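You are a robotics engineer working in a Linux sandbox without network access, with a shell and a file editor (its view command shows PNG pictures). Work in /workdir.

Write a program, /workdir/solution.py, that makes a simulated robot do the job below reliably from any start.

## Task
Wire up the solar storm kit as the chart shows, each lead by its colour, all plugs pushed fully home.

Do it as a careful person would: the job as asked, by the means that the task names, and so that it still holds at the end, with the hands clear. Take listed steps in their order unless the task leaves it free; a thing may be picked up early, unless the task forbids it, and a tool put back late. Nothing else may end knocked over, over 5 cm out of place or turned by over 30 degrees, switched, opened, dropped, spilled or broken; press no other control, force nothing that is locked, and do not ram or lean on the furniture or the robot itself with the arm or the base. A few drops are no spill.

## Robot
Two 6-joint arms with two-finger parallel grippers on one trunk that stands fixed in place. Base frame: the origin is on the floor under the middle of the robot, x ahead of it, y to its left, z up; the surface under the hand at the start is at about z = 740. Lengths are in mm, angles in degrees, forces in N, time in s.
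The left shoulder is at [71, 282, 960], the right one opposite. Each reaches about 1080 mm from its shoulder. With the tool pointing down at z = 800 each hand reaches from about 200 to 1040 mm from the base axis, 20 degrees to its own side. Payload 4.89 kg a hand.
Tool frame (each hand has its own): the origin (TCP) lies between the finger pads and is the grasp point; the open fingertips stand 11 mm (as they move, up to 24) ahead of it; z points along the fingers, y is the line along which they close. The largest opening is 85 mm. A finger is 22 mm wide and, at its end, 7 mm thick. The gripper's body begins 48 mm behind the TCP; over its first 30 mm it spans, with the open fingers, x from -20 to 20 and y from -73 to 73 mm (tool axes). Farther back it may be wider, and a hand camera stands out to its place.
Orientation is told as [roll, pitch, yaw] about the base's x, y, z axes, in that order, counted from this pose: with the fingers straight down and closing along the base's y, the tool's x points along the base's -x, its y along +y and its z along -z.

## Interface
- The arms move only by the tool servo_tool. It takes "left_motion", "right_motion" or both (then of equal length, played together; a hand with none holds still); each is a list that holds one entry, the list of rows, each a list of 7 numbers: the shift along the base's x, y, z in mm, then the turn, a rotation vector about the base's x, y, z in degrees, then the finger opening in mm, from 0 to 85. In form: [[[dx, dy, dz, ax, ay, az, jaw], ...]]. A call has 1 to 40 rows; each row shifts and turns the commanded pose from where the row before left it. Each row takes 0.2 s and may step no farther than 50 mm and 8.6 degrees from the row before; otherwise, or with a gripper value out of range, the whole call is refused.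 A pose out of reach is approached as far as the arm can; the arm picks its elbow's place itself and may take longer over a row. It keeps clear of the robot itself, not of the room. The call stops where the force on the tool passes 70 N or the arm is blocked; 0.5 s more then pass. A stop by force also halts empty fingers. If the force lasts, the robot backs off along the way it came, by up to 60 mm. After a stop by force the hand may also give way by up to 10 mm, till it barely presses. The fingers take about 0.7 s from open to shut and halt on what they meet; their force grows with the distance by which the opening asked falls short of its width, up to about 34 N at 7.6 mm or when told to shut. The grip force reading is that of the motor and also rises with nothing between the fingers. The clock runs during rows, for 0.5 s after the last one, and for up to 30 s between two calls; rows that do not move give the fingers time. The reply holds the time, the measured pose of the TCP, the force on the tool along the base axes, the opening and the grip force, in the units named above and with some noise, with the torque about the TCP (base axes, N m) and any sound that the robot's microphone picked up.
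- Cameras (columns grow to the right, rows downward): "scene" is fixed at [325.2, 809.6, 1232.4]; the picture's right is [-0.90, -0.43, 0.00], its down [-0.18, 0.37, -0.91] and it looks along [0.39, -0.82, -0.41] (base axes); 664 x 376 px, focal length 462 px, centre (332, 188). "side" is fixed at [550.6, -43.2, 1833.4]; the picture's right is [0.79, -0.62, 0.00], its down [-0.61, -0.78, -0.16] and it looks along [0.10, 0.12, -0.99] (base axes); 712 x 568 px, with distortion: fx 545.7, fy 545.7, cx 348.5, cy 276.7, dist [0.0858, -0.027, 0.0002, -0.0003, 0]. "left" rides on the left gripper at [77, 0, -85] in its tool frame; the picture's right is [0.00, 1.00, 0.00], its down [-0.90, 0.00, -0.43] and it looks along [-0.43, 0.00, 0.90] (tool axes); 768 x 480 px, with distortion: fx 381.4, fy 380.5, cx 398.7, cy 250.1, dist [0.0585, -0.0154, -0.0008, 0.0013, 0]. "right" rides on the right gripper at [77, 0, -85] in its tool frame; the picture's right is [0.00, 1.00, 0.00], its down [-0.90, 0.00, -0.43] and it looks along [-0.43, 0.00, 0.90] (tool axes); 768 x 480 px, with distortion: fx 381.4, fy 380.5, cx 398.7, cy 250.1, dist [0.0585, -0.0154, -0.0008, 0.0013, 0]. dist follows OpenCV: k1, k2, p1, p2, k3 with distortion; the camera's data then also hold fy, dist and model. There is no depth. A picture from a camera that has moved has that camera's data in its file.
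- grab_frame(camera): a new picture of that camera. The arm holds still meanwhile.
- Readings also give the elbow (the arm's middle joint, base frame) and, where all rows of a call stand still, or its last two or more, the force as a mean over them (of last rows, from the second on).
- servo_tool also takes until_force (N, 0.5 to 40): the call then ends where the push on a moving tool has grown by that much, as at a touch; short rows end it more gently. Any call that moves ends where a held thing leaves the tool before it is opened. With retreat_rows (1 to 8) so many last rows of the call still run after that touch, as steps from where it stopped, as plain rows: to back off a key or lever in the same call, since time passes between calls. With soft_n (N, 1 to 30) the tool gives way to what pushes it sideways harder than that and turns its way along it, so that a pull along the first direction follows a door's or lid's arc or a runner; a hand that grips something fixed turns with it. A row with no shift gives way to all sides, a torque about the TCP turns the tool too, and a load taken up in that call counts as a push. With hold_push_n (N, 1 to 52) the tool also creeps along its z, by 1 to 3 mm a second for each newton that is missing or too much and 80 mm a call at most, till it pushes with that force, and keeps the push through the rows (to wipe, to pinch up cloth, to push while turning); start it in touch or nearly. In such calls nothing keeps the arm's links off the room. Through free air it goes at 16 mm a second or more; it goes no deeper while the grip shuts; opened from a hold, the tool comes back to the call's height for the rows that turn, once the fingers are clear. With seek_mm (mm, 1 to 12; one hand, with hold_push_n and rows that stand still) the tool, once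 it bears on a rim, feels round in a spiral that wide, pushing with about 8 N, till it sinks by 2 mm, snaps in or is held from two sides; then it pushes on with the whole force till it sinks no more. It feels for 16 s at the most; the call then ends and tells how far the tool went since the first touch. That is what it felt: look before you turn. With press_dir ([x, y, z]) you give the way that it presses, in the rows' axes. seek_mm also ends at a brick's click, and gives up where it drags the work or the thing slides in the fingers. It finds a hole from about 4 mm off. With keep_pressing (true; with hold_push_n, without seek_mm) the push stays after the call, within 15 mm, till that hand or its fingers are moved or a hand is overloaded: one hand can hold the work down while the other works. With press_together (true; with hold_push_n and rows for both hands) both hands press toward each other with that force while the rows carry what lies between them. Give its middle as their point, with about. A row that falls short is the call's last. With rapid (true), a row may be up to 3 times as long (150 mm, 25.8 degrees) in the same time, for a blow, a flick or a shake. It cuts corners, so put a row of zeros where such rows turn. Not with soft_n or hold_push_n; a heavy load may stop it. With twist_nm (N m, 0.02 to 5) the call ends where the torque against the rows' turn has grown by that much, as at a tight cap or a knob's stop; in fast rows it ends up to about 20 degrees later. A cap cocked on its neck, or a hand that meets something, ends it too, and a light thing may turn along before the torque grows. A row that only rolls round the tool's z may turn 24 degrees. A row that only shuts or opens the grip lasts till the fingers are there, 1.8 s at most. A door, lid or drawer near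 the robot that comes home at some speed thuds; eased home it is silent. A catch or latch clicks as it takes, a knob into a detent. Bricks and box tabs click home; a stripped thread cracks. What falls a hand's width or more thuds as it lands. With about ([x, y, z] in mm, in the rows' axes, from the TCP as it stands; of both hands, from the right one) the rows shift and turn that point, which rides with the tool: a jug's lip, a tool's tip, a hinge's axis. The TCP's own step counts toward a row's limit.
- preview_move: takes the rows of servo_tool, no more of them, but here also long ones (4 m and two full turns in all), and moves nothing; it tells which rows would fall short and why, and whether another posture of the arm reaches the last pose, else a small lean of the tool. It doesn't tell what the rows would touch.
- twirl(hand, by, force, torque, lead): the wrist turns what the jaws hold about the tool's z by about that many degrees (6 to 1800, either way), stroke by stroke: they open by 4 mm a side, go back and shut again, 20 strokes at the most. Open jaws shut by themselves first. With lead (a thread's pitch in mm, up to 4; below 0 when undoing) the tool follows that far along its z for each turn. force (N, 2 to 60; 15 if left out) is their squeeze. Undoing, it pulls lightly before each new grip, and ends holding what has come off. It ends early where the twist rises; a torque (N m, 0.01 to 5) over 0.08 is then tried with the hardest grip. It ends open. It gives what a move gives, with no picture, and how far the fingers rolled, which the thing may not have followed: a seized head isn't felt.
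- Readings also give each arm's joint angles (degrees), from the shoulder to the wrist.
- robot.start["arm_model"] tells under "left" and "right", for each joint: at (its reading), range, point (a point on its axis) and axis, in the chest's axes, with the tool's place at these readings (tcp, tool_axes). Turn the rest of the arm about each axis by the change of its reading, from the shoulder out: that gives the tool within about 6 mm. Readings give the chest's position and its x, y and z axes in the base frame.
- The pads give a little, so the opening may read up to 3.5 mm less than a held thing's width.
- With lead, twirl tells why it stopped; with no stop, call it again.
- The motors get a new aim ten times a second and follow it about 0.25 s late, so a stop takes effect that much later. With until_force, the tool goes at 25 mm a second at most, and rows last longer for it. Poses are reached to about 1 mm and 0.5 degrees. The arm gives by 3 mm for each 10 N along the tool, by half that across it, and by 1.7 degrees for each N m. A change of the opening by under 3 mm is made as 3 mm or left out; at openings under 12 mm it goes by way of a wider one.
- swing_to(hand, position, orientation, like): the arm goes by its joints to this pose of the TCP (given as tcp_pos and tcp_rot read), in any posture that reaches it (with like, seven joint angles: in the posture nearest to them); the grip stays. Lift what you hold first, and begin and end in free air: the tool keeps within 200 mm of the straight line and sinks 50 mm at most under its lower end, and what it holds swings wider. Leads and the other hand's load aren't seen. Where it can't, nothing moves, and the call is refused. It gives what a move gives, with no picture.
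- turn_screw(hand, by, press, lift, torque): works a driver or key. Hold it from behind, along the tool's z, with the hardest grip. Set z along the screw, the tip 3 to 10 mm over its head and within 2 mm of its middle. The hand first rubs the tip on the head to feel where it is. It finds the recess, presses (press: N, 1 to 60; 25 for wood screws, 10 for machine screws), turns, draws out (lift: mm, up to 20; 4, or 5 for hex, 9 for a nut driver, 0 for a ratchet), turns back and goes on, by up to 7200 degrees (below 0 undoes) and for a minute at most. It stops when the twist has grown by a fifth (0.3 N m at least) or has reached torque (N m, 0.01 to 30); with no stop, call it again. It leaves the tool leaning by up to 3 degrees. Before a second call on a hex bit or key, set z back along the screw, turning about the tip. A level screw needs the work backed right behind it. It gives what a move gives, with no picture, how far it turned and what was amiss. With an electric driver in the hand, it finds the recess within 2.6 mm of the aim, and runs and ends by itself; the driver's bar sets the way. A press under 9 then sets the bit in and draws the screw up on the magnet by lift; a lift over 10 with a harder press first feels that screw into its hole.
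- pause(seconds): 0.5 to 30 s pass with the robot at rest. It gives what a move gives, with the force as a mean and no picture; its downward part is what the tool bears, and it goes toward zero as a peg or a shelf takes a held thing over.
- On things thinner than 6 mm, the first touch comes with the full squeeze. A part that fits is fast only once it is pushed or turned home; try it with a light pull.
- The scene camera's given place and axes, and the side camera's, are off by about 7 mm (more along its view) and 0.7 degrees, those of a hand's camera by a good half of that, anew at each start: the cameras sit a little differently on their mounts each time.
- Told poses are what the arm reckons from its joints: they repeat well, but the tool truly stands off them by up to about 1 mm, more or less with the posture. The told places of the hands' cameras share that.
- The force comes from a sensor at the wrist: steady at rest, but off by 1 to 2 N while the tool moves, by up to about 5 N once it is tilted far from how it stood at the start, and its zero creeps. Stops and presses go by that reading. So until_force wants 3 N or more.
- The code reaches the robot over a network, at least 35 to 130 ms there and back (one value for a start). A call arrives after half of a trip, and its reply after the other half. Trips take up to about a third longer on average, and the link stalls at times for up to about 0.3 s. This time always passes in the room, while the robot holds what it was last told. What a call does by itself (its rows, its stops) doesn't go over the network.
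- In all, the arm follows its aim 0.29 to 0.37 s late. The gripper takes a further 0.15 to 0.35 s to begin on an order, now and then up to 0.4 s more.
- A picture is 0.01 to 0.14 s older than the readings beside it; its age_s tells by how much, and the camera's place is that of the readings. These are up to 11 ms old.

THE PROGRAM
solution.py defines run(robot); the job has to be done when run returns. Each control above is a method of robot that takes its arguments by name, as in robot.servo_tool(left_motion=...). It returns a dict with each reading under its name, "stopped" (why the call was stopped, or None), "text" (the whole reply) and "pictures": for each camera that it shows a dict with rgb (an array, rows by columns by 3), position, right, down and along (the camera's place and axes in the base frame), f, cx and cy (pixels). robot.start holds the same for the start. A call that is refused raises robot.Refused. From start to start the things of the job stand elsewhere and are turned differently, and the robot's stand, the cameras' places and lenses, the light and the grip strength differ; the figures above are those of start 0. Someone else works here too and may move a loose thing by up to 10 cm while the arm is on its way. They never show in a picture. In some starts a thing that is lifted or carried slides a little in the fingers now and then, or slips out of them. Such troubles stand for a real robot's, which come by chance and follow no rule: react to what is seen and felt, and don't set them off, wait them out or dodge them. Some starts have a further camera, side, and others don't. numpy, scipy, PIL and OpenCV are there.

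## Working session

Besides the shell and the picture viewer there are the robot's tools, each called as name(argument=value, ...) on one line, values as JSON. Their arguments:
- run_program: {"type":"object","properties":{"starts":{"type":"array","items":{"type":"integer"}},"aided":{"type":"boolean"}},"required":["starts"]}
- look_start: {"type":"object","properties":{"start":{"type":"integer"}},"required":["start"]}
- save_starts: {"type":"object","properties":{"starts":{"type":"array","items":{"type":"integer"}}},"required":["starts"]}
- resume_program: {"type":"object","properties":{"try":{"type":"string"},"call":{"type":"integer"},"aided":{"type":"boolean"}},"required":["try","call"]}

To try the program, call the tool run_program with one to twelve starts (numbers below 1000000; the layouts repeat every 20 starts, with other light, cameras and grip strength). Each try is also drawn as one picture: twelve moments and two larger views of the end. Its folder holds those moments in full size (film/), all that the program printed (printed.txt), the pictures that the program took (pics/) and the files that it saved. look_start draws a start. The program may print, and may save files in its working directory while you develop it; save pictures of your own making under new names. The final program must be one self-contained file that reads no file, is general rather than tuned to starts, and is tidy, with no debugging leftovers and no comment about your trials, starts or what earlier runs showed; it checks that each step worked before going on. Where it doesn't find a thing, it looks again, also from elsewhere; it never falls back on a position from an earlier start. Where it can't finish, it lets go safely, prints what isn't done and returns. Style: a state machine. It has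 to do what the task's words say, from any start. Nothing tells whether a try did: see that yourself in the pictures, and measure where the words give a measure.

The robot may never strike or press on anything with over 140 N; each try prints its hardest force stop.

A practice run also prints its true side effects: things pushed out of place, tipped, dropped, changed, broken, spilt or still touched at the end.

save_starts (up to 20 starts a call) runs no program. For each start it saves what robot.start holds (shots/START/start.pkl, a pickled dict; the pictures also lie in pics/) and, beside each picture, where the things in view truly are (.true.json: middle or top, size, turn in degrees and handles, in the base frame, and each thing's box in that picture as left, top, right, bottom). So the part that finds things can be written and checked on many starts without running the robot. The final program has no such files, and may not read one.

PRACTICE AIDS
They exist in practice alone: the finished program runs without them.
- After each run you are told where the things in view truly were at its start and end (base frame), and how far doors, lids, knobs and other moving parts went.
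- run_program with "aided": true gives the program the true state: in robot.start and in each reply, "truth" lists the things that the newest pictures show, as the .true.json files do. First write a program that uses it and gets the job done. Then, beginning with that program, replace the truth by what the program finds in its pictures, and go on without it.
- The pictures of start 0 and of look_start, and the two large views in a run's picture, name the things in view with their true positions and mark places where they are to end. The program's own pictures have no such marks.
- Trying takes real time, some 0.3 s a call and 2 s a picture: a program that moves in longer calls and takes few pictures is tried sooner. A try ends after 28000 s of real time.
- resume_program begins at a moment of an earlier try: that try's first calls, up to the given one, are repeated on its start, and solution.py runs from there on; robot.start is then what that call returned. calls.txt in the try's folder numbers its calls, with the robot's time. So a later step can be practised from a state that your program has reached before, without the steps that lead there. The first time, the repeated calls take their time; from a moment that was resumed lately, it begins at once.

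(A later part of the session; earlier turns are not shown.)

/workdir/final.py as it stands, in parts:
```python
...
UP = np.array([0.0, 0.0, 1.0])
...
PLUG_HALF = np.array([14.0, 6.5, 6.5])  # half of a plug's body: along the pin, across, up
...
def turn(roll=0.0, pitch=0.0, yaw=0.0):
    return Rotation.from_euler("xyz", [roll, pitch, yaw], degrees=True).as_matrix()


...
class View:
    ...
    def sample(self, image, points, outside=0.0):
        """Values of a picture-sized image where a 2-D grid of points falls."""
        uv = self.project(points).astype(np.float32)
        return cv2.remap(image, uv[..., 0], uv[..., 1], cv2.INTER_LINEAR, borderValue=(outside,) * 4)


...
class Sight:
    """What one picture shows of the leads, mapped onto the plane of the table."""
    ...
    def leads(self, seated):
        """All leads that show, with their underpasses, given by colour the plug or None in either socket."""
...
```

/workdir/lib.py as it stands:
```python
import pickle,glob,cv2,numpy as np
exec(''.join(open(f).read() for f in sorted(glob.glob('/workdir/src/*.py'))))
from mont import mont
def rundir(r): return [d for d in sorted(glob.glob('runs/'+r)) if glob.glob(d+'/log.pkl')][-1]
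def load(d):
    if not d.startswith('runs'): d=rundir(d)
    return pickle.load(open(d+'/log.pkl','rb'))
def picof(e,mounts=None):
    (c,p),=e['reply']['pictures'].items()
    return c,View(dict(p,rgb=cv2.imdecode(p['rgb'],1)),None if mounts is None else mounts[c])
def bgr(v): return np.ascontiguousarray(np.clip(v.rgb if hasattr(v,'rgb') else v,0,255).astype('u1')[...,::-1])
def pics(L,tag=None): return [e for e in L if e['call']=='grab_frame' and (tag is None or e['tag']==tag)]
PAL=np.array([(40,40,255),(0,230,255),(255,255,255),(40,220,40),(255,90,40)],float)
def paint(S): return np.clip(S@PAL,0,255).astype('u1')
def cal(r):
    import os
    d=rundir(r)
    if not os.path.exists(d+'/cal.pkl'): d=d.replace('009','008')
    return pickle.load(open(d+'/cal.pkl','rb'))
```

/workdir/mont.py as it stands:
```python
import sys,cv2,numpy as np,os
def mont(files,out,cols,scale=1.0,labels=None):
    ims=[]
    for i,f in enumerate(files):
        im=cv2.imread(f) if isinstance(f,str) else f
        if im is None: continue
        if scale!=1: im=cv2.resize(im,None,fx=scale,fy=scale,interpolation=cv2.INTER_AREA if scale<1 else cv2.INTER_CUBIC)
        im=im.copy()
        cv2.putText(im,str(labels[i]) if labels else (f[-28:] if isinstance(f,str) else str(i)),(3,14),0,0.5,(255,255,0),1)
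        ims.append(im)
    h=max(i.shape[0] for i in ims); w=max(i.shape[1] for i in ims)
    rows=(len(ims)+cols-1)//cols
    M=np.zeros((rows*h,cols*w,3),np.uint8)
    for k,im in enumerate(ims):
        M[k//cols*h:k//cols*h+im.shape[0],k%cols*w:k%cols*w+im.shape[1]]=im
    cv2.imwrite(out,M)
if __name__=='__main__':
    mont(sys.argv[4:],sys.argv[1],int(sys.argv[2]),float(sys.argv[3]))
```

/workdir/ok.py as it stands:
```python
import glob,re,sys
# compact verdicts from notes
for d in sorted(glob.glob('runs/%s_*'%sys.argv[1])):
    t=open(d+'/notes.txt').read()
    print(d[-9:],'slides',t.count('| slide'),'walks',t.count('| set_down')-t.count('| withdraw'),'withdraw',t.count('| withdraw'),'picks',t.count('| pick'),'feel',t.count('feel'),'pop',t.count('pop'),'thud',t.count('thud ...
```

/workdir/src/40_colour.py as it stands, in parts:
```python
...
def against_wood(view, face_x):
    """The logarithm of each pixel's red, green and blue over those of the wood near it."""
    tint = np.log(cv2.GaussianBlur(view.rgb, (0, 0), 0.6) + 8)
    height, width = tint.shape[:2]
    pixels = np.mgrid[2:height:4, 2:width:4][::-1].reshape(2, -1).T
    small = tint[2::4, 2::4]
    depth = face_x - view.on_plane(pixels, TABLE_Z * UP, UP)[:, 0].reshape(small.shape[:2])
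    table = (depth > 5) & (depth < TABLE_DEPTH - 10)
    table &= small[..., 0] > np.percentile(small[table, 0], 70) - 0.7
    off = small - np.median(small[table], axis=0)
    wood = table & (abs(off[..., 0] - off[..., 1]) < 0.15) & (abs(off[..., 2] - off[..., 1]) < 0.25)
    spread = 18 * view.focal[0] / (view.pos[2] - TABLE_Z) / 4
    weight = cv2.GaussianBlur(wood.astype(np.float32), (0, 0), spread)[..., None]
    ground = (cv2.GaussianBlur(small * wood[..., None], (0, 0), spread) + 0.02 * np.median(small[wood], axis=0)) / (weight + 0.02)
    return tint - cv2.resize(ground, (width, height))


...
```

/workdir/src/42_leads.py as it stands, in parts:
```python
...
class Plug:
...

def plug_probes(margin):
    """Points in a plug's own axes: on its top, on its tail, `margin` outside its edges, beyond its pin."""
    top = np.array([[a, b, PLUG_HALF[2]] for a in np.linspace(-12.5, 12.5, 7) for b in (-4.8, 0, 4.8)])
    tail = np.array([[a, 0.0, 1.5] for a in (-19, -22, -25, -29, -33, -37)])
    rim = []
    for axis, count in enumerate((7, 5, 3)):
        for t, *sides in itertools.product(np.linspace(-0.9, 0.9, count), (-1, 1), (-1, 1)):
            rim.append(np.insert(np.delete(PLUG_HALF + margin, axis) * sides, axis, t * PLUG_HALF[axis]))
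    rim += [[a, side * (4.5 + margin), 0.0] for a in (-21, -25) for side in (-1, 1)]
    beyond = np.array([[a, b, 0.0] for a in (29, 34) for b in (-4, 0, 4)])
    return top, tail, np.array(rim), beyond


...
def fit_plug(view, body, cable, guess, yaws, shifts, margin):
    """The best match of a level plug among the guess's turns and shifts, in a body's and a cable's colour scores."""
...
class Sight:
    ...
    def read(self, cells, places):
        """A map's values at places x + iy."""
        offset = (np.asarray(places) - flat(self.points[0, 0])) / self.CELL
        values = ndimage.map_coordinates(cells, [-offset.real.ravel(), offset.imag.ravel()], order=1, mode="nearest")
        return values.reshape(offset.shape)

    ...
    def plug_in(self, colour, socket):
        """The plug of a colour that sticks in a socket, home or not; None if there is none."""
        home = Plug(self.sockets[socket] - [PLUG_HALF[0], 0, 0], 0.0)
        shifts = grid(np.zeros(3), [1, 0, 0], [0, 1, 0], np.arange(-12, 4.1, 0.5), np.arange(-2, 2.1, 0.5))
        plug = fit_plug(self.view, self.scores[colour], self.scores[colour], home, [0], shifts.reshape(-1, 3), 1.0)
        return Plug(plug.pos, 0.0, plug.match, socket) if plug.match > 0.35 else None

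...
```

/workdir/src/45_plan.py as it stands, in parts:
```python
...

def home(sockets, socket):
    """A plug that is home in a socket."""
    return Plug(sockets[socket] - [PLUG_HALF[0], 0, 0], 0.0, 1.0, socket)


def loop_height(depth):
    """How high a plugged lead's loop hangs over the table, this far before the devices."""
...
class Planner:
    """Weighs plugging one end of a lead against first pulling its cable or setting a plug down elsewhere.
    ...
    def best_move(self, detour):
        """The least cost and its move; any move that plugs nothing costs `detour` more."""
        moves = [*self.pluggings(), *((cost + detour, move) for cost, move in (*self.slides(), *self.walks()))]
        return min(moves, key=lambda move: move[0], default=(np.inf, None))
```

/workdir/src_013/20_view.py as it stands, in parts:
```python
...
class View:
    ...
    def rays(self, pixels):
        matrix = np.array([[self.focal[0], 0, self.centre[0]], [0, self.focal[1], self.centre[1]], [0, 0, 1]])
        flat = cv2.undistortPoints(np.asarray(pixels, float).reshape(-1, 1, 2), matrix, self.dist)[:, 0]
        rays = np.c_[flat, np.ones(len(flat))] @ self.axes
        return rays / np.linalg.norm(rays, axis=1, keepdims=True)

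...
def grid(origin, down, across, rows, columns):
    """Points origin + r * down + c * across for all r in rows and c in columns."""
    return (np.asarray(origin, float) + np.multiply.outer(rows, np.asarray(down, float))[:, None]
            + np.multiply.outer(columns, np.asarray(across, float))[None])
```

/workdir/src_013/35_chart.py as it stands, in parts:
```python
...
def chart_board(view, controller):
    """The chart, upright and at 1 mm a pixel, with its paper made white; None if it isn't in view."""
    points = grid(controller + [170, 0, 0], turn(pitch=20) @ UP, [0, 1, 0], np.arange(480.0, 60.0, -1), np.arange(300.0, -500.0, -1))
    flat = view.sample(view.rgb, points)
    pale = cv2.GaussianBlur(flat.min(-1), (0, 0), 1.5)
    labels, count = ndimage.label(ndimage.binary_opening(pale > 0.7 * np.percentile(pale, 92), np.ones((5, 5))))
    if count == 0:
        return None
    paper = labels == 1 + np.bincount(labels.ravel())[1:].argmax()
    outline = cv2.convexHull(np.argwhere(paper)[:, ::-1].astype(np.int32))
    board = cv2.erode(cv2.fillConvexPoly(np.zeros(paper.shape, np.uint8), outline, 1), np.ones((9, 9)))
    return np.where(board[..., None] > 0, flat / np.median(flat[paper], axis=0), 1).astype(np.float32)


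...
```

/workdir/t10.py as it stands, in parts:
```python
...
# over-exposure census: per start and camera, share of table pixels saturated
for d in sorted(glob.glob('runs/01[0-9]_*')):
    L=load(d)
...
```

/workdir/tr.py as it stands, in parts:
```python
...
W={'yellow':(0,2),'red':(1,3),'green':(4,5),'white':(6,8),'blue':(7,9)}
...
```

View /workdir/v/a.png

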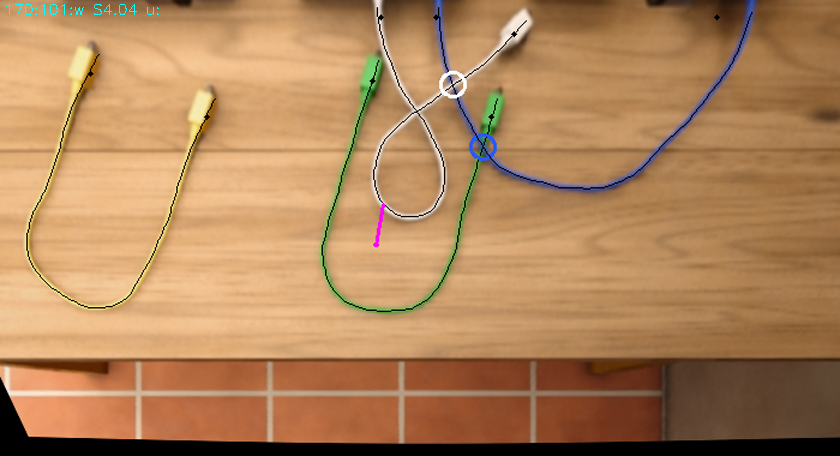

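run_program(starts=[187,191,197,190,195,192,182,181,188,184,193,186])

```text
start 187: the program ran to its end; ended at 330 s after 201 calls; force stops 0; side effects: none; picture: runs/015_start187/film.png
truly, at the start (base frame, mm): red lead middle [610.0, 171.0, 744.0]; red plug middle [718.0, 230.0, 746.0], turned -87.0 degrees; red plug middle [728.0, 127.0, 746.0], turned -87.0 degrees; yellow lead middle [582.0, 140.0, 743.0]; yellow plug middle [703.0, 172.0, 746.0], turned -97.0 degrees; yellow plug middle [686.0, 72.0, 746.0], turned -99.0 degrees; white lead middle [633.0, -57.0, 743.0]; white plug middle [731.0, 22.0, 746.0], turned -77.0 degrees; white plug middle [754.0, -80.0, 746.0], turned -77.0 degrees; green lead middle [597.0, -132.0, 744.0]; green plug middle [721.0, -143.0, 747.0], turned -120.0 degrees; green plug middle [670.0, -233.0, 746.0], turned -120.0 degrees; blue lead middle [579.0, -363.0, 743.0]; blue plug middle [697.0, -323.0, 746.0], turned -96.0 degrees; blue plug middle [686.0, -427.0, 746.0], turned -96.0 degrees
truly, at the end (base frame, mm): red lead middle [690.0, 97.0, 763.0]; red plug middle [796.0, 185.0, 786.0], turned -90.0 degrees; red plug middle [796.0, 10.0, 785.0], turned -91.0 degrees; yellow lead middle [702.0, 189.0, 767.0]; yellow plug middle [796.0, 320.0, 785.0], turned -90.0 degrees; yellow plug middle [796.0, 58.0, 785.0], turned -90.0 degrees; white lead middle [703.0, -270.0, 773.0]; white plug middle [796.0, -340.0, 785.0], turned -90.0 degrees; white plug middle [796.0, -185.0, 785.0], turned -90.0 degrees; green lead middle [685.0, -88.0, 763.0]; green plug middle [796.0, -38.0, 785.0], turned -90.0 degrees; green plug middle [796.0, -139.0, 785.0], turned -90.0 degrees; blue lead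 middle [698.0, -348.0, 762.0]; blue plug middle [796.0, -231.0, 785.0], turned -90.0 degrees; blue plug middle [796.0, -465.0, 785.0], turned -90.0 degrees

start 191: the program ran to its end; ended at 343 s after 204 calls; force stops 0; side effects: none; picture: runs/015_start191/film.png
truly, at the start (base frame, mm): red lead middle [617.0, 402.0, 743.0]; red plug middle [737.0, 435.0, 746.0], turned -99.0 degrees; red plug middle [721.0, 333.0, 746.0], turned -99.0 degrees; yellow lead middle [551.0, 201.0, 743.0]; yellow plug middle [670.0, 240.0, 746.0], turned -96.0 degrees; yellow plug middle [657.0, 137.0, 747.0], turned -97.0 degrees; white lead middle [642.0, 102.0, 743.0]; white plug middle [729.0, 191.0, 746.0], turned -69.0 degrees; white plug middle [766.0, 94.0, 746.0], turned -69.0 degrees; green lead middle [614.0, -20.0, 743.0]; green plug middle [734.0, 15.0, 746.0], turned -98.0 degrees; green plug middle [720.0, -88.0, 746.0], turned -98.0 degrees; blue lead middle [548.0, -312.0, 742.0]; blue plug middle [625.0, -214.0, 746.0], turned -63.0 degrees; blue plug middle [673.0, -306.0, 746.0], turned -63.0 degrees
truly, at the end (base frame, mm): red lead middle [710.0, 200.0, 766.0]; red plug middle [796.0, 110.0, 785.0], turned -91.0 degrees; red plug middle [796.0, 285.0, 785.0], turned -89.0 degrees; yellow lead middle [703.0, 288.0, 767.0]; yellow plug middle [796.0, 420.0, 785.0], turned -90.0 degrees; yellow plug middle [796.0, 158.0, 786.0], turned -90.0 degrees; white lead middle [700.0, -163.0, 776.0]; white plug middle [796.0, -240.0, 786.0], turned -90.0 degrees; white plug middle [796.0, -85.0, 786.0], turned -90.0 degrees; green lead middle [685.0, 12.0, 763.0]; green plug middle [796.0, 62.0, 785.0], turned -90.0 degrees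; green plug middle [796.0, -39.0, 786.0], turned -90.0 degrees; blue lead middle [698.0, -248.0, 762.0]; blue plug middle [796.0, -131.0, 785.0], turned -90.0 degrees; blue plug middle [796.0, -365.0, 786.0], turned -90.0 degrees

start 197: the program ran to its end; ended at 321 s after 191 calls; force stops 0; side effects: none; picture: runs/015_start197/film.png
truly, at the start (base frame, mm): red lead middle [546.0, 248.0, 742.0]; red plug middle [651.0, 315.0, 746.0], turned -82.0 degrees; red plug middle [666.0, 212.0, 746.0], turned -82.0 degrees; yellow lead middle [580.0, 78.0, 744.0]; yellow plug middle [679.0, 153.0, 747.0], turned -79.0 degrees; yellow plug middle [702.0, 51.0, 746.0], turned -78.0 degrees; white lead middle [586.0, 82.0, 744.0]; white plug middle [708.0, 109.0, 746.0], turned -104.0 degrees; white plug middle [685.0, 6.0, 747.0], turned -101.0 degrees; green lead middle [564.0, -138.0, 743.0]; green plug middle [689.0, -131.0, 746.0], turned -112.0 degrees; green plug middle [651.0, -228.0, 746.0], turned -112.0 degrees; blue lead middle [626.0, -350.0, 743.0]; blue plug middle [749.0, -329.0, 746.0], turned -105.0 degrees; blue plug middle [722.0, -430.0, 746.0], turned -105.0 degrees
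truly, at the end (base frame, mm): red lead middle [689.0, 97.0, 761.0]; red plug middle [796.0, 185.0, 785.0], turned -90.0 degrees; red plug middle [796.0, 10.0, 784.0], turned -90.0 degrees; yellow lead middle [702.0, 188.0, 766.0]; yellow plug middle [796.0, 320.0, 785.0], turned -90.0 degrees; yellow plug middle [796.0, 58.0, 785.0], turned -90.0 degrees; white lead middle [701.0, -259.0, 776.0]; white plug middle [796.0, -340.0, 785.0], turned -90.0 degrees; white plug middle [796.0, -185.0, 785.0], turned -90.0 degrees; green lead middle [685.0, -86.0, 762.0]; green plug middle [796.0, -38.0, 785.0], turned -90.0 degrees; green plug middle [796.0, -139.0, 785.0], turned -90.0 degrees; blue lead middle [698.0, -347.0, 761.0]; blue plug middle [796.0, -231.0, 785.0], turned -90.0 degrees; blue plug middle [796.0, -465.0, 785.0], turned -90.0 degrees

start 190: the program ran to its end; ended at 381 s after 215 calls; force stops 0; side effects: none; picture: runs/015_start190/film.png
truly, at the start (base frame, mm): red lead middle [463.0, 321.0, 743.0]; red plug middle [557.0, 403.0, 746.0], turned -74.0 degrees; red plug middle [587.0, 303.0, 746.0], turned -74.0 degrees; yellow lead middle [525.0, 101.0, 743.0]; yellow plug middle [649.0, 111.0, 746.0], turned -110.0 degrees; yellow plug middle [613.0, 13.0, 746.0], turned -110.0 degrees; white lead middle [465.0, 37.0, 744.0]; white plug middle [584.0, 78.0, 746.0], turned -96.0 degrees; white plug middle [573.0, -26.0, 746.0], turned -96.0 degrees; green lead middle [518.0, -143.0, 743.0]; green plug middle [642.0, -127.0, 746.0], turned -107.0 degrees; green plug middle [611.0, -226.0, 746.0], turned -107.0 degrees; blue lead middle [423.0, -250.0, 741.0]; blue plug middle [524.0, -178.0, 747.0], turned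 -78.0 degrees; blue plug middle [544.0, -280.0, 746.0], turned -80.0 degrees
truly, at the end (base frame, mm): red lead middle [589.0, 148.0, 762.0]; red plug middle [696.0, 235.0, 785.0], turned -90.0 degrees; red plug middle [696.0, 60.0, 785.0], turned -90.0 degrees; yellow lead middle [602.0, 239.0, 767.0]; yellow plug middle [696.0, 370.0, 785.0], turned -90.0 degrees; yellow plug middle [696.0, 108.0, 785.0], turned -90.0 degrees; white lead middle [600.0, -210.0, 777.0]; white plug middle [696.0, -290.0, 786.0], turned -90.0 degrees; white plug middle [696.0, -135.0, 785.0], turned -89.0 degrees; green lead middle [585.0, -37.0, 763.0]; green plug middle [696.0, 12.0, 785.0], turned -90.0 degrees; green plug middle [696.0, -89.0, 785.0], turned -90.0 degrees; blue lead middle [598.0, -298.0, 762.0]; blue plug middle [696.0, -181.0, 785.0], turned -90.0 degrees; blue plug middle [696.0, -415.0, 785.0], turned -90.0 degrees

start 195: the program ran to its end; ended at 410 s after 249 calls; force stops 0; side effects: none; picture: runs/015_start195/film.png
truly, at the start (base frame, mm): red lead middle [576.0, 240.0, 741.0]; red plug middle [685.0, 300.0, 746.0], turned -86.0 degrees; red plug middle [693.0, 197.0, 746.0], turned -86.0 degrees; yellow lead middle [598.0, 12.0, 743.0]; yellow plug middle [698.0, 87.0, 747.0], turned -77.0 degrees; yellow plug middle [721.0, -15.0, 746.0], turned -78.0 degrees; white lead middle [710.0, 124.0, 743.0]; white plug middle [828.0, 164.0, 746.0], turned -96.0 degrees; white plug middle [818.0, 60.0, 746.0], turned -96.0 degrees; green lead middle [662.0, -135.0, 744.0]; green plug middle [779.0, -95.0, 746.0], turned -91.0 degrees; green plug middle [772.0, -192.0, 746.0], turned -96.0 degrees; blue lead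 middle [605.0, -237.0, 743.0]; blue plug middle [725.0, -263.0, 746.0], turned -128.0 degrees; blue plug middle [667.0, -347.0, 746.0], turned -127.0 degrees
truly, at the end (base frame, mm): red lead middle [740.0, 148.0, 762.0]; red plug middle [846.0, 235.0, 785.0], turned -90.0 degrees; red plug middle [846.0, 60.0, 785.0], turned -90.0 degrees; yellow lead middle [754.0, 242.0, 768.0]; yellow plug middle [846.0, 370.0, 785.0], turned -90.0 degrees; yellow plug middle [846.0, 108.0, 785.0], turned -90.0 degrees; white lead middle [749.0, -209.0, 777.0]; white plug middle [846.0, -290.0, 785.0], turned -90.0 degrees; white plug middle [846.0, -135.0, 785.0], turned -90.0 degrees; green lead middle [735.0, -40.0, 762.0]; green plug middle [846.0, 12.0, 785.0], turned -90.0 degrees; green plug middle [846.0, -89.0, 785.0], turned -90.0 degrees; blue lead middle [748.0, -298.0, 762.0]; blue plug middle [846.0, -181.0, 785.0], turned -90.0 degrees; blue plug middle [846.0, -415.0, 785.0], turned -90.0 degrees

start 192: the program ran to its end; ended at 360 s after 213 calls; force stops 0; side effects: none; picture: runs/015_start192/film.png
truly, at the start (base frame, mm): red lead middle [601.0, 374.0, 743.0]; red plug middle [685.0, 467.0, 746.0], turned -67.0 degrees; red plug middle [726.0, 371.0, 746.0], turned -67.0 degrees; yellow lead middle [520.0, 88.0, 744.0]; yellow plug middle [635.0, 141.0, 746.0], turned -88.0 degrees; yellow plug middle [632.0, 37.0, 746.0], turned -90.0 degrees; white lead middle [531.0, 125.0, 743.0]; white plug middle [635.0, 193.0, 746.0], turned -81.0 degrees; white plug middle [651.0, 90.0, 746.0], turned -82.0 degrees; green lead middle [485.0, -79.0, 742.0]; green plug middle [607.0, -53.0, 746.0], turned -103.0 degrees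; green plug middle [585.0, -154.0, 746.0], turned -103.0 degrees; blue lead middle [545.0, -265.0, 743.0]; blue plug middle [661.0, -219.0, 746.0], turned -93.0 degrees; blue plug middle [656.0, -323.0, 746.0], turned -93.0 degrees
truly, at the end (base frame, mm): red lead middle [653.0, 192.0, 776.0]; red plug middle [746.0, 110.0, 785.0], turned -90.0 degrees; red plug middle [746.0, 285.0, 785.0], turned -89.0 degrees; yellow lead middle [654.0, 289.0, 760.0]; yellow plug middle [746.0, 420.0, 785.0], turned -90.0 degrees; yellow plug middle [746.0, 158.0, 785.0], turned -90.0 degrees; white lead middle [652.0, -168.0, 773.0]; white plug middle [746.0, -240.0, 784.0], turned -90.0 degrees; white plug middle [746.0, -85.0, 785.0], turned -89.0 degrees; green lead middle [635.0, 13.0, 762.0]; green plug middle [746.0, 62.0, 785.0], turned -90.0 degrees; green plug middle [746.0, -39.0, 785.0], turned -90.0 degrees; blue lead middle [648.0, -248.0, 761.0]; blue plug middle [746.0, -131.0, 785.0], turned -90.0 degrees; blue plug middle [746.0, -365.0, 785.0], turned -90.0 degrees

start 182: the program ran to its end; ended at 331 s after 196 calls; force stops 0; side effects: none; picture: runs/015_start182/film.png
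truly, at the start (base frame, mm): red lead middle [549.0, 321.0, 742.0]; red plug middle [662.0, 374.0, 746.0], turned -89.0 degrees; red plug middle [663.0, 270.0, 746.0], turned -89.0 degrees; yellow lead middle [538.0, 176.0, 742.0]; yellow plug middle [660.0, 194.0, 746.0], turned -104.0 degrees; yellow plug middle [634.0, 93.0, 746.0], turned -106.0 degrees; white lead middle [566.0, 188.0, 744.0]; white plug middle [678.0, 238.0, 746.0], turned -95.0 degrees; white plug middle [681.0, 133.0, 746.0], turned -88.0 degrees; green lead middle [627.0, -84.0, 743.0]; green plug middle [744.0, -39.0, 746.0], turned -93.0 degrees; green plug middle [738.0, -142.0, 746.0], turned -93.0 degrees; blue lead middle [581.0, -209.0, 743.0]; blue plug middle [704.0, -189.0, 746.0], turned -105.0 degrees; blue plug middle [677.0, -289.0, 746.0], turned -105.0 degrees
truly, at the end (base frame, mm): red lead middle [689.0, 247.0, 763.0]; red plug middle [796.0, 335.0, 785.0], turned -90.0 degrees; red plug middle [796.0, 160.0, 785.0], turned -90.0 degrees; yellow lead middle [704.0, 338.0, 762.0]; yellow plug middle [796.0, 470.0, 785.0], turned -89.0 degrees; yellow plug middle [796.0, 208.0, 786.0], turned -90.0 degrees; white lead middle [700.0, -110.0, 776.0]; white plug middle [796.0, -190.0, 785.0], turned -90.0 degrees; white plug middle [796.0, -35.0, 785.0], turned -90.0 degrees; green lead middle [685.0, 61.0, 762.0]; green plug middle [796.0, 112.0, 785.0], turned -90.0 degrees; green plug middle [796.0, 11.0, 785.0], turned -90.0 degrees; blue lead middle [698.0, -198.0, 762.0]; blue plug middle [796.0, -81.0, 785.0], turned -90.0 degrees; blue plug middle [796.0, -315.0, 785.0], turned -90.0 degrees

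start 181: the program ran to its end; ended at 365 s after 220 calls; force stops 0; side effects: none; picture: runs/015_start181/film.png
truly, at the start (base frame, mm): red lead middle [638.0, 278.0, 744.0]; red plug middle [736.0, 355.0, 746.0], turned -78.0 degrees; red plug middle [761.0, 253.0, 746.0], turned -78.0 degrees; yellow lead middle [615.0, 263.0, 743.0]; yellow plug middle [737.0, 285.0, 746.0], turned -100.0 degrees; yellow plug middle [715.0, 190.0, 746.0], turned -103.0 degrees; white lead middle [673.0, 114.0, 743.0]; white plug middle [791.0, 154.0, 746.0], turned -96.0 degrees; white plug middle [780.0, 51.0, 746.0], turned -96.0 degrees; green lead middle [660.0, -71.0, 744.0]; green plug middle [757.0, 9.0, 746.0], turned -76.0 degrees; green plug middle [782.0, -92.0, 746.0], turned -75.0 degrees; blue lead middle [574.0, -164.0, 742.0]; blue plug middle [698.0, -149.0, 747.0], turned -111.0 degrees; blue plug middle [668.0, -246.0, 746.0], turned -108.0 degrees
truly, at the end (base frame, mm): red lead middle [740.0, 248.0, 762.0]; red plug middle [846.0, 335.0, 785.0], turned -90.0 degrees; red plug middle [846.0, 160.0, 785.0], turned -90.0 degrees; yellow lead middle [752.0, 339.0, 767.0]; yellow plug middle [846.0, 470.0, 785.0], turned -90.0 degrees; yellow plug middle [846.0, 208.0, 785.0], turned -91.0 degrees; white lead middle [758.0, -128.0, 769.0]; white plug middle [846.0, -190.0, 785.0], turned -90.0 degrees; white plug middle [846.0, -35.0, 785.0], turned -89.0 degrees; green lead middle [735.0, 61.0, 762.0]; green plug middle [846.0, 112.0, 785.0], turned -90.0 degrees; green plug middle [846.0, 11.0, 785.0], turned -90.0 degrees; blue lead middle [748.0, -195.0, 761.0]; blue plug middle [846.0, -81.0, 785.0], turned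 -90.0 degrees; blue plug middle [846.0, -315.0, 785.0], turned -90.0 degrees

start 188: the program ran to its end; ended at 329 s after 205 calls; force stops 0; side effects: none; picture: runs/015_start188/film.png
truly, at the start (base frame, mm): red lead middle [496.0, 345.0, 744.0]; red plug middle [580.0, 439.0, 746.0], turned -65.0 degrees; red plug middle [618.0, 345.0, 747.0], turned -65.0 degrees; yellow lead middle [528.0, 276.0, 743.0]; yellow plug middle [652.0, 292.0, 746.0], turned -106.0 degrees; yellow plug middle [622.0, 193.0, 746.0], turned -107.0 degrees; white lead middle [543.0, 86.0, 743.0]; white plug middle [649.0, 152.0, 746.0], turned -82.0 degrees; white plug middle [662.0, 49.0, 746.0], turned -82.0 degrees; green lead middle [450.0, -13.0, 743.0]; green plug middle [548.0, 61.0, 747.0], turned -78.0 degrees; green plug middle [573.0, -41.0, 746.0], turned -78.0 degrees; blue lead middle [438.0, -206.0, 742.0]; blue plug middle [562.0, -220.0, 746.0], turned -121.0 degrees; blue plug middle [509.0, -309.0, 746.0], turned -121.0 degrees
truly, at the end (base frame, mm): red lead middle [589.0, 199.0, 762.0]; red plug middle [696.0, 285.0, 785.0], turned -90.0 degrees; red plug middle [696.0, 110.0, 785.0], turned -91.0 degrees; yellow lead middle [602.0, 289.0, 767.0]; yellow plug middle [696.0, 420.0, 785.0], turned -90.0 degrees; yellow plug middle [696.0, 158.0, 785.0], turned -90.0 degrees; white lead middle [602.0, -166.0, 774.0]; white plug middle [696.0, -240.0, 785.0], turned -90.0 degrees; white plug middle [696.0, -85.0, 785.0], turned -90.0 degrees; green lead middle [585.0, 11.0, 763.0]; green plug middle [696.0, 62.0, 786.0], turned -91.0 degrees; green plug middle [695.0, -39.0, 785.0], turned -91.0 degrees; blue lead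 middle [598.0, -247.0, 762.0]; blue plug middle [696.0, -131.0, 785.0], turned -90.0 degrees; blue plug middle [696.0, -365.0, 785.0], turned -91.0 degrees

start 184: the program ran to its end; ended at 365 s after 223 calls; force stops 0; side effects: none; picture: runs/015_start184/film.png
truly, at the start (base frame, mm): red lead middle [431.0, 397.0, 743.0]; red plug middle [525.0, 478.0, 746.0], turned -74.0 degrees; red plug middle [554.0, 379.0, 746.0], turned -74.0 degrees; yellow lead middle [413.0, 216.0, 743.0]; yellow plug middle [536.0, 233.0, 746.0], turned -107.0 degrees; yellow plug middle [507.0, 133.0, 746.0], turned -107.0 degrees; white lead middle [481.0, 83.0, 745.0]; white plug middle [581.0, 145.0, 746.0], turned -79.0 degrees; white plug middle [601.0, 43.0, 746.0], turned -79.0 degrees; green lead middle [492.0, 26.0, 743.0]; green plug middle [599.0, 90.0, 746.0], turned -84.0 degrees; green plug middle [611.0, -14.0, 746.0], turned -84.0 degrees; blue lead middle [494.0, -103.0, 743.0]; blue plug middle [616.0, -130.0, 746.0], turned -127.0 degrees; blue plug middle [553.0, -213.0, 746.0], turned -127.0 degrees
truly, at the end (base frame, mm): red lead middle [539.0, 248.0, 763.0]; red plug middle [646.0, 335.0, 785.0], turned -90.0 degrees; red plug middle [646.0, 160.0, 785.0], turned -91.0 degrees; yellow lead middle [552.0, 340.0, 769.0]; yellow plug middle [646.0, 470.0, 786.0], turned -90.0 degrees; yellow plug middle [646.0, 208.0, 785.0], turned -90.0 degrees; white lead middle [550.0, -114.0, 780.0]; white plug middle [646.0, -190.0, 785.0], turned -90.0 degrees; white plug middle [646.0, -35.0, 785.0], turned -90.0 degrees; green lead middle [535.0, 60.0, 763.0]; green plug middle [646.0, 112.0, 785.0], turned -90.0 degrees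; green plug middle [646.0, 11.0, 785.0], turned -90.0 degrees; blue lead middle [548.0, -198.0, 763.0]; blue plug middle [646.0, -81.0, 785.0], turned -90.0 degrees; blue plug middle [646.0, -315.0, 785.0], turned -90.0 degrees

start 193: the program ran to its end; ended at 365 s after 218 calls; force stops 0; side effects: none; picture: runs/015_start193/film.png
truly, at the start (base frame, mm): red lead middle [559.0, 190.0, 743.0]; red plug middle [683.0, 176.0, 746.0], turned -121.0 degrees; red plug middle [629.0, 87.0, 746.0], turned -121.0 degrees; yellow lead middle [613.0, 4.0, 744.0]; yellow plug middle [739.0, 3.0, 746.0], turned -114.0 degrees; yellow plug middle [693.0, -93.0, 746.0], turned -116.0 degrees; white lead middle [611.0, -86.0, 743.0]; white plug middle [732.0, -43.0, 746.0], turned -95.0 degrees; white plug middle [717.0, -146.0, 746.0], turned -95.0 degrees; green lead middle [515.0, -267.0, 741.0]; green plug middle [613.0, -191.0, 746.0], turned -77.0 degrees; green plug middle [637.0, -292.0, 746.0], turned -77.0 degrees; blue lead middle [558.0, -496.0, 743.0]; blue plug middle [626.0, -391.0, 746.0], turned -58.0 degrees; blue plug middle [682.0, -479.0, 746.0], turned -58.0 degrees
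truly, at the end (base frame, mm): red lead middle [700.0, 45.0, 777.0]; red plug middle [796.0, -40.0, 785.0], turned -89.0 degrees; red plug middle [796.0, 135.0, 785.0], turned -89.0 degrees; yellow lead middle [704.0, 138.0, 761.0]; yellow plug middle [796.0, 270.0, 785.0], turned -89.0 degrees; yellow plug middle [796.0, 8.0, 785.0], turned -90.0 degrees; white lead middle [709.0, -309.0, 764.0]; white plug middle [796.0, -390.0, 785.0], turned -90.0 degrees; white plug middle [796.0, -235.0, 785.0], turned -90.0 degrees; green lead middle [685.0, -137.0, 763.0]; green plug middle [796.0, -189.0, 785.0], turned -90.0 degrees; blue lead middle [698.0, -398.0, 762.0]; blue plug middle [796.0, -281.0, 785.0], turned -89.0 degrees; blue plug middle [795.0, -515.0, 785.0], turned -90.0 degrees

start 186: the program ran to its end; ended at 336 s after 202 calls; force stops 0; side effects: none; picture: runs/015_start186/film.png
truly, at the start (base frame, mm): red lead middle [516.0, 451.0, 743.0]; red plug middle [639.0, 473.0, 746.0], turned -104.0 degrees; red plug middle [613.0, 372.0, 746.0], turned -104.0 degrees; yellow lead middle [554.0, 261.0, 744.0]; yellow plug middle [676.0, 289.0, 746.0], turned -101.0 degrees; yellow plug middle [655.0, 187.0, 746.0], turned -101.0 degrees; white lead middle [552.0, 194.0, 743.0]; white plug middle [671.0, 231.0, 746.0], turned -97.0 degrees; white plug middle [658.0, 128.0, 746.0], turned -97.0 degrees; green lead middle [585.0, 43.0, 743.0]; green plug middle [705.0, 80.0, 746.0], turned -97.0 degrees; green plug middle [691.0, -23.0, 746.0], turned -97.0 degrees; blue lead middle [569.0, -186.0, 743.0]; blue plug middle [642.0, -85.0, 746.0], turned -61.0 degrees; blue plug middle [694.0, -176.0, 746.0], turned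 -61.0 degrees
truly, at the end (base frame, mm): red lead middle [640.0, 247.0, 762.0]; red plug middle [746.0, 335.0, 785.0], turned -90.0 degrees; red plug middle [746.0, 160.0, 785.0], turned -90.0 degrees; yellow lead middle [652.0, 339.0, 768.0]; yellow plug middle [746.0, 470.0, 785.0], turned -90.0 degrees; yellow plug middle [746.0, 208.0, 786.0], turned -90.0 degrees; white lead middle [652.0, -119.0, 773.0]; white plug middle [746.0, -190.0, 785.0], turned -90.0 degrees; white plug middle [746.0, -35.0, 785.0], turned -89.0 degrees; green lead middle [635.0, 63.0, 763.0]; green plug middle [746.0, 112.0, 785.0], turned -90.0 degrees; green plug middle [746.0, 11.0, 785.0], turned -90.0 degrees; blue lead middle [648.0, -198.0, 762.0]; blue plug middle [746.0, -81.0, 785.0], turned -90.0 degrees; blue plug middle [746.0, -315.0, 785.0], turned -90.0 degrees
```

```bash
cd /workdir && rm -rf src_015 && cp -r src src_015 && cp final.py final_015.py && python ok.py 015; grep -h -o "insert [^|]*" runs/015_*/notes.txt | grep -v "^insert <snap> push[0-9.]* $" | sed 's/\[[^]]*\]//g' ; grep -h -c "" /dev/null; grep -h inspect runs/015_start193/notes.txt; grep -h -o "release [0-9]:[-0-9.a-z]*" runs/015_*/notes.txt | cut -d: -f2 | sort -n | awk '{a[NR]=$1} END{print NR,a[1],a[2],a[int(NR/2)],a[NR-1],a[NR]}'
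```

```text
_start181 slides 2 walks 1 withdraw 0 picks 11 feel 0 pop 0 thud 0 none 0 ['364'] 
_start182 slides 1 walks 0 withdraw 0 picks 10 feel 0 pop 0 thud 0 none 0 ['331'] 
_start184 slides 4 walks 0 withdraw 0 picks 10 feel 0 pop 0 thud 0 none 0 ['365'] 
_start186 slides 2 walks 0 withdraw 0 picks 10 feel 0 pop 0 thud 0 none 0 ['335'] 
_start187 slides 2 walks 0 withdraw 0 picks 10 feel 0 pop 0 thud 0 none 0 ['330'] 
_start188 slides 2 walks 0 withdraw 0 picks 10 feel 0 pop 0 thud 0 none 0 ['328'] 
_start190 slides 3 walks 0 withdraw 0 picks 10 feel 0 pop 0 thud 0 none 0 ['381'] 
_start191 slides 2 walks 0 withdraw 0 picks 10 feel 0 pop 0 thud 0 none 0 ['343'] 
_start192 slides 2 walks 1 withdraw 0 picks 11 feel 0 pop 0 thud 0 none 0 ['360'] 
_start193 slides 2 walks 1 withdraw 0 picks 11 feel 0 pop 0 thud 0 none 0 ['365'] 
_start195 slides 6 walks 0 withdraw 0 picks 10 feel 0 pop 0 thud 0 none 0 ['410'] 
_start197 slides 1 walks 0 withdraw 0 picks 10 feel 0 pop 0 thud 0 none 0 ['320'] 
insert push5.0 <snap> push7.4 
insert push4.2 push6.0 push6.5 <snap> push8.8 
insert push5.3 <snap> push9.1 
insert push4.6 <snap> push8.2 
insert push4.0 <snap> push9.2 
0
209 362s B inspect 9:-1.8 8:-0.4 7:0.5 6:-1.2 5:-0.2 4:-0.3 3:-1.2 2:-1.1 1:-1.0 0:-0.8 
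120 -2.1 -2.1 -0.8 0.6 0.8
```

View /workdir/runs/015_start193/film.png

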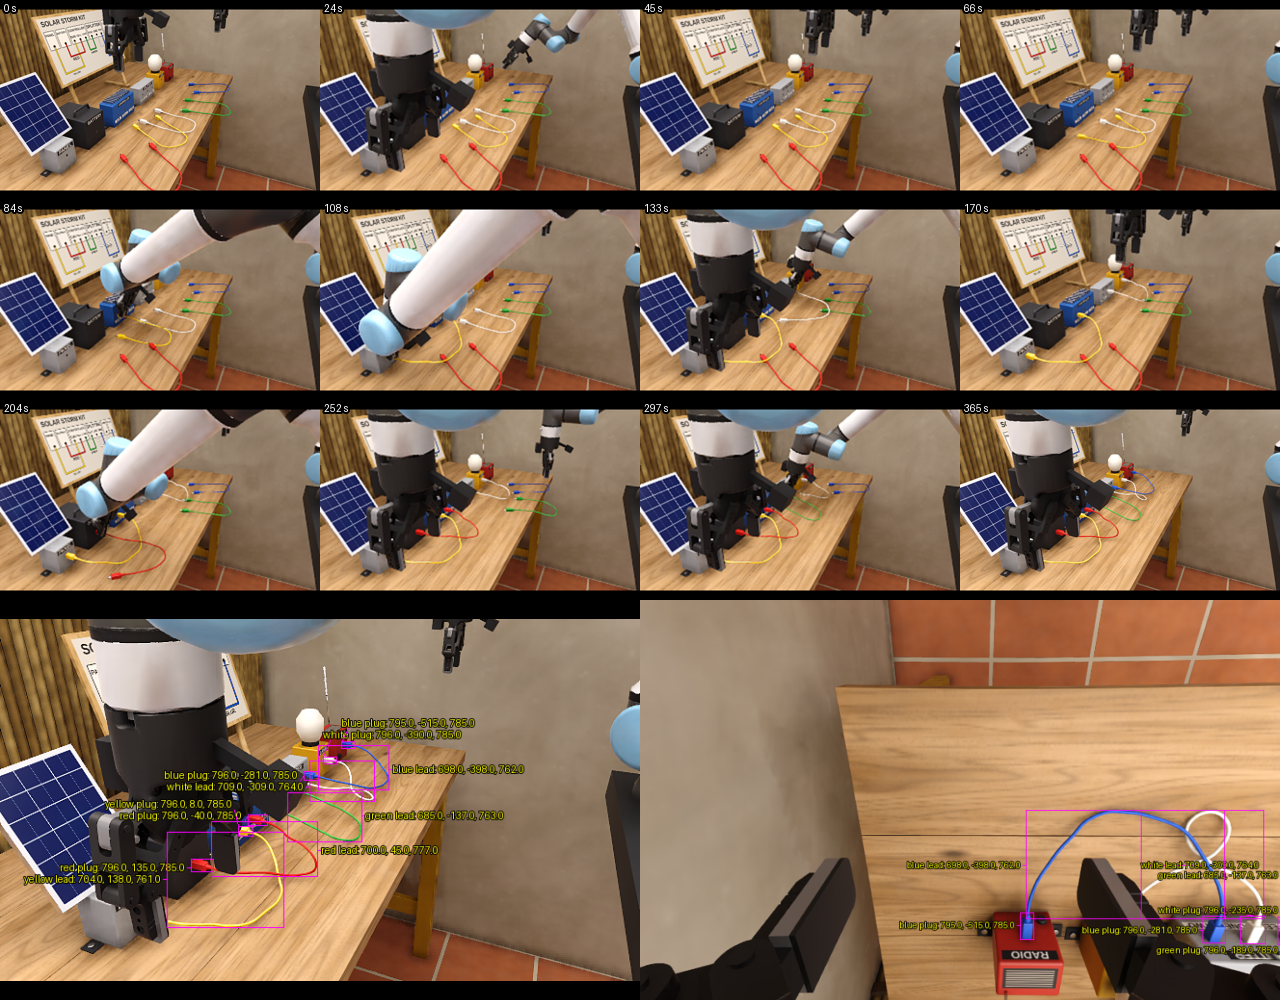

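```bash
cd /workdir && grep -o "fit[-0-9.]*/[0-9]*" runs/01[0-5]_*/notes.txt | awk -F'fit' '{split($2,a,"/"); if (a[1]<0.75||a[2]>6) print}' | cut -c6-60 | tr '\n' ' '; echo; grep -h -o "stopped[^)]*)[^(]*left the[^.]*" runs/01*/calls.txt | head; python - <<'EOF'
from lib import *
import re
C=Counter()
for d in sorted(glob.glob('runs/0[01][0-9]_*')):
    if not glob.glob(d+'/log.pkl'): continue
    for n,e in enumerate(load(d)):
        s=e['reply'].get('stopped')
        if s: 
            k=re.sub(r'[-\d.]+','#',s)[14:110]; C[k]+=1
            if 'left' in s[30:] or 'slip' in s or 'held' in s[30:60]: print(d[5:],n,e['tag'],s[:120]) if C[k]<3 else 0
for k,v in C.most_common(): print(v,k)
EOF
cat > fuzz.py <<'EOF'
from tr import *
import traceback,warnings,random
from multiprocessing import Pool
cv2.setNumThreads(1)
def one(d):
    L=load(d); so,m=pickle.load(open(d+'/cal.pkl','rb'))[:2]; out=Counter(); random.seed(d)
    E=[(n,e) for n,e in enumerate(L) if e['call']=='grab_frame' and e['tag'].split()[0] in ('plan','survey','pick','release','slide')]
    for n,e in random.sample(E,min(len(E),9)):
        seated={k for k in range(10) if random.random()<0.25}
        try:
            with warnings.catch_warnings(record=True) as w:
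                warnings.simplefilter('always')
                S=Sight(picof(e,m)[1],so); leads=S.leads({c:[home(so,k) if k in seated else None for k in W[c]] for c in W})
                for c in leads:
                    if not seated.issuperset(W[c]): Planner(S,leads,c,W,seated,[],0).best_move(0.6); out['plans']+=1
                for x in w: out['warn %s line %d'%(str(x.message)[:50],x.lineno)]+=1
        except Exception: out['%s %d %s'%(d[5:],n,traceback.format_exc()[-260:])]+=1
    return out
if __name__=='__main__':
    T=sum(Pool(2).map(one,[d for d in sorted(glob.glob('runs/01[0-5]_*')) if glob.glob(d+'/cal.pkl')]),Counter())
    for k,v in T.most_common(12): print(v,k)
EOF
time python fuzz.py
```

```text
010_start115/notes.txt:fit0.71/2 010_start115/notes.txt:fit0.54/2 
950 plansTraceback (most recent call last):
  File "<stdin>", line 7, in <module>
KeyError: 'reply'

real	2m1.775s
user	3m40.063s
sys	0m5.398s
```

```bash
cd /workdir && python - <<'EOF'
from lib import *
import re
C=Counter();H=Counter()
for d in sorted(glob.glob('runs/01[0-9]_*')):
    if not glob.glob(d+'/log.pkl'): continue
    L=load(d)
    for n,e in enumerate(L):
        s=e['reply'].get('stopped')
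        if s: C[re.sub(r'[-\d.]+','#',s).replace('left hand','H').replace('right hand','H')[14:120]]+=1
        for l in e['reply'].get('text','').splitlines():
            if l.startswith('heard'): H[l]+=1
for k,v in C.most_common(): print(v,k)
print(H.most_common(8))
EOF
awk 'length>125{print FILENAME":"FNR": "length}' src/*.py; python -m pyflakes final.py 2>&1 | head
```

```text
513  # (H): the force on the tool changed by as much as was asked; the commanded pose now lies on the row's li
29  # (H): it sank and bears again, or is held from two sides; the commanded pose is now the measured one
3  # (H): the force on the tool passed its limit at # N (the readings are from after the stop); the commande
[('heard: snap', 427), ('heard: thud, thud', 1), ('heard: pop', 1), ('heard: thud', 1)]
src/35_chart.py:6: 133
src/40_colour.py:17: 130
src/45_plan.py:197: 129
src/45_plan.py:226: 126
python3.13: No module named pyflakes
```

```bash
cd /workdir && python - <<'EOF'
def sub(p,a,b,n=1):
    s=open(p).read(); assert s.count(a)==n,(p,a,s.count(a)); open(p,'w').write(s.replace(a,b))
p='src/20_view.py'
sub(p,"        flat = cv2.undistortPoints(","        ideal = cv2.undistortPoints(")
sub(p,"np.c_[flat, np.ones(len(flat))]","np.c_[ideal, np.ones(len(ideal))]")
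p='src/35_chart.py'
sub(p,"""    points = grid(controller + [170, 0, 0], turn(pitch=20) @ UP, [0, 1, 0], np.arange(480.0, 60.0, -1), np.arange(300.0, -500.0, -1))
    flat = view.sample(view.rgb, points)
    pale = cv2.GaussianBlur(flat.min(-1), (0, 0), 1.5)
""","""    heights, ys = np.arange(480.0, 60.0, -1), np.arange(300.0, -500.0, -1)
    upright = view.sample(view.rgb, grid(controller + [170, 0, 0], turn(pitch=20) @ UP, [0, 1, 0], heights, ys))
    pale = cv2.GaussianBlur(upright.min(-1), (0, 0), 1.5)
""")
sub(p,"flat / np.median(flat[paper], axis=0)","upright / np.median(upright[paper], axis=0)")
p='src/40_colour.py'
sub(p,"""    ground = (cv2.GaussianBlur(small * wood[..., None], (0, 0), spread) + 0.02 * np.median(small[wood], axis=0)) / (weight + 0.02)
    return tint - cv2.resize(ground, (width, height))
""","""    total = cv2.GaussianBlur(small * wood[..., None], (0, 0), spread) + 0.02 * np.median(small[wood], axis=0)
    return tint - cv2.resize(total / (weight + 0.02), (width, height))
""")
p='src/42_leads.py'
sub(p,"        home = Plug(self.sockets[socket] - [PLUG_HALF[0], 0, 0], 0.0)\n","        scores = self.scores[colour]\n")
sub(p,"fit_plug(self.view, self.scores[colour], self.scores[colour], home, [0],","fit_plug(self.view, scores, scores, home(self.sockets, socket), [0],")
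H='''def home(sockets, socket):
    """A plug that is home in a socket."""
    return Plug(sockets[socket] - [PLUG_HALF[0], 0, 0], 0.0, 1.0, socket)


'''
sub('src/45_plan.py',H,'')
sub(p,"def plug_probes(margin):",H+"def plug_probes(margin):")
EOF
awk 'length>120{print FILENAME":"FNR": "$0}' src/*.py
```

```text
src/42_leads.py:191:         thick, broad = (cv2.GaussianBlur(self.view.sample(body, points), (0, 0), size / self.CELL) for size in (4.5, 18))
src/45_plan.py:192:                                             + self.aftermath(end, self.seats[seat], shapes[:, end - 1], yaws[:, 1 - end], doubt))
src/45_plan.py:221:                     and 25 < self.sight.face_x - place.real < TABLE_DEPTH - 14 and (self.from_end[~self.loose, k] > 210).all()
src/45_plan.py:259:         snagging = snags @ (np.full(2, 0.7) if self.lead.underpasses else 0.1 + 0.6 * ramp(self.from_end[:, k], 70, 170))
src/45_plan.py:261:                  + abs(pulls) / 1000 + 0.5 * ramp(abs(pulls), 160, 300) + 0.3 * ramp(askew, 40, 85) + self.refusals(start)
src/45_plan.py:277:         clear_run = min((run[abs(self.nodes - place).argmin()] for _, place, _ in self.lead.underpasses), default=run.max())
src/45_plan.py:286:                    & (abs(spots - shapes[:, neck]) > 0.85 * abs(start - self.nodes[neck])) & (depth > 50) & (depth < 240)
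src/45_plan.py:298:         return costs[best], Transfer(self.lead.plugs[end], Plug(lying(spots[best], PLUG_Z), wrap(yaws[best, end])), lift)
src/60_job.py:127:             cost -= 2 * (colour == first and any(colour in leads[other].under() for other in lead.under() & leads.keys()))
src/60_job.py:151:         self.arm.move(self.arm.pos + [PIN_LENGTH - self.pin_depth() + force / 3 + 7, 0, 0], step=1.25, until_force=force)
src/60_job.py:170:         self.use(self.side_of(sockets)).fly(self.sockets[sockets].mean(0) + [-42, 0, 72], tool_axes(pitch=GRIP_PITCH), 26)
src/60_job.py:248:         spare, side = {side: spare_reach(side, *self.move.wrists()) for side in self.arms}, self.side_of(self.wiring[colour])
```

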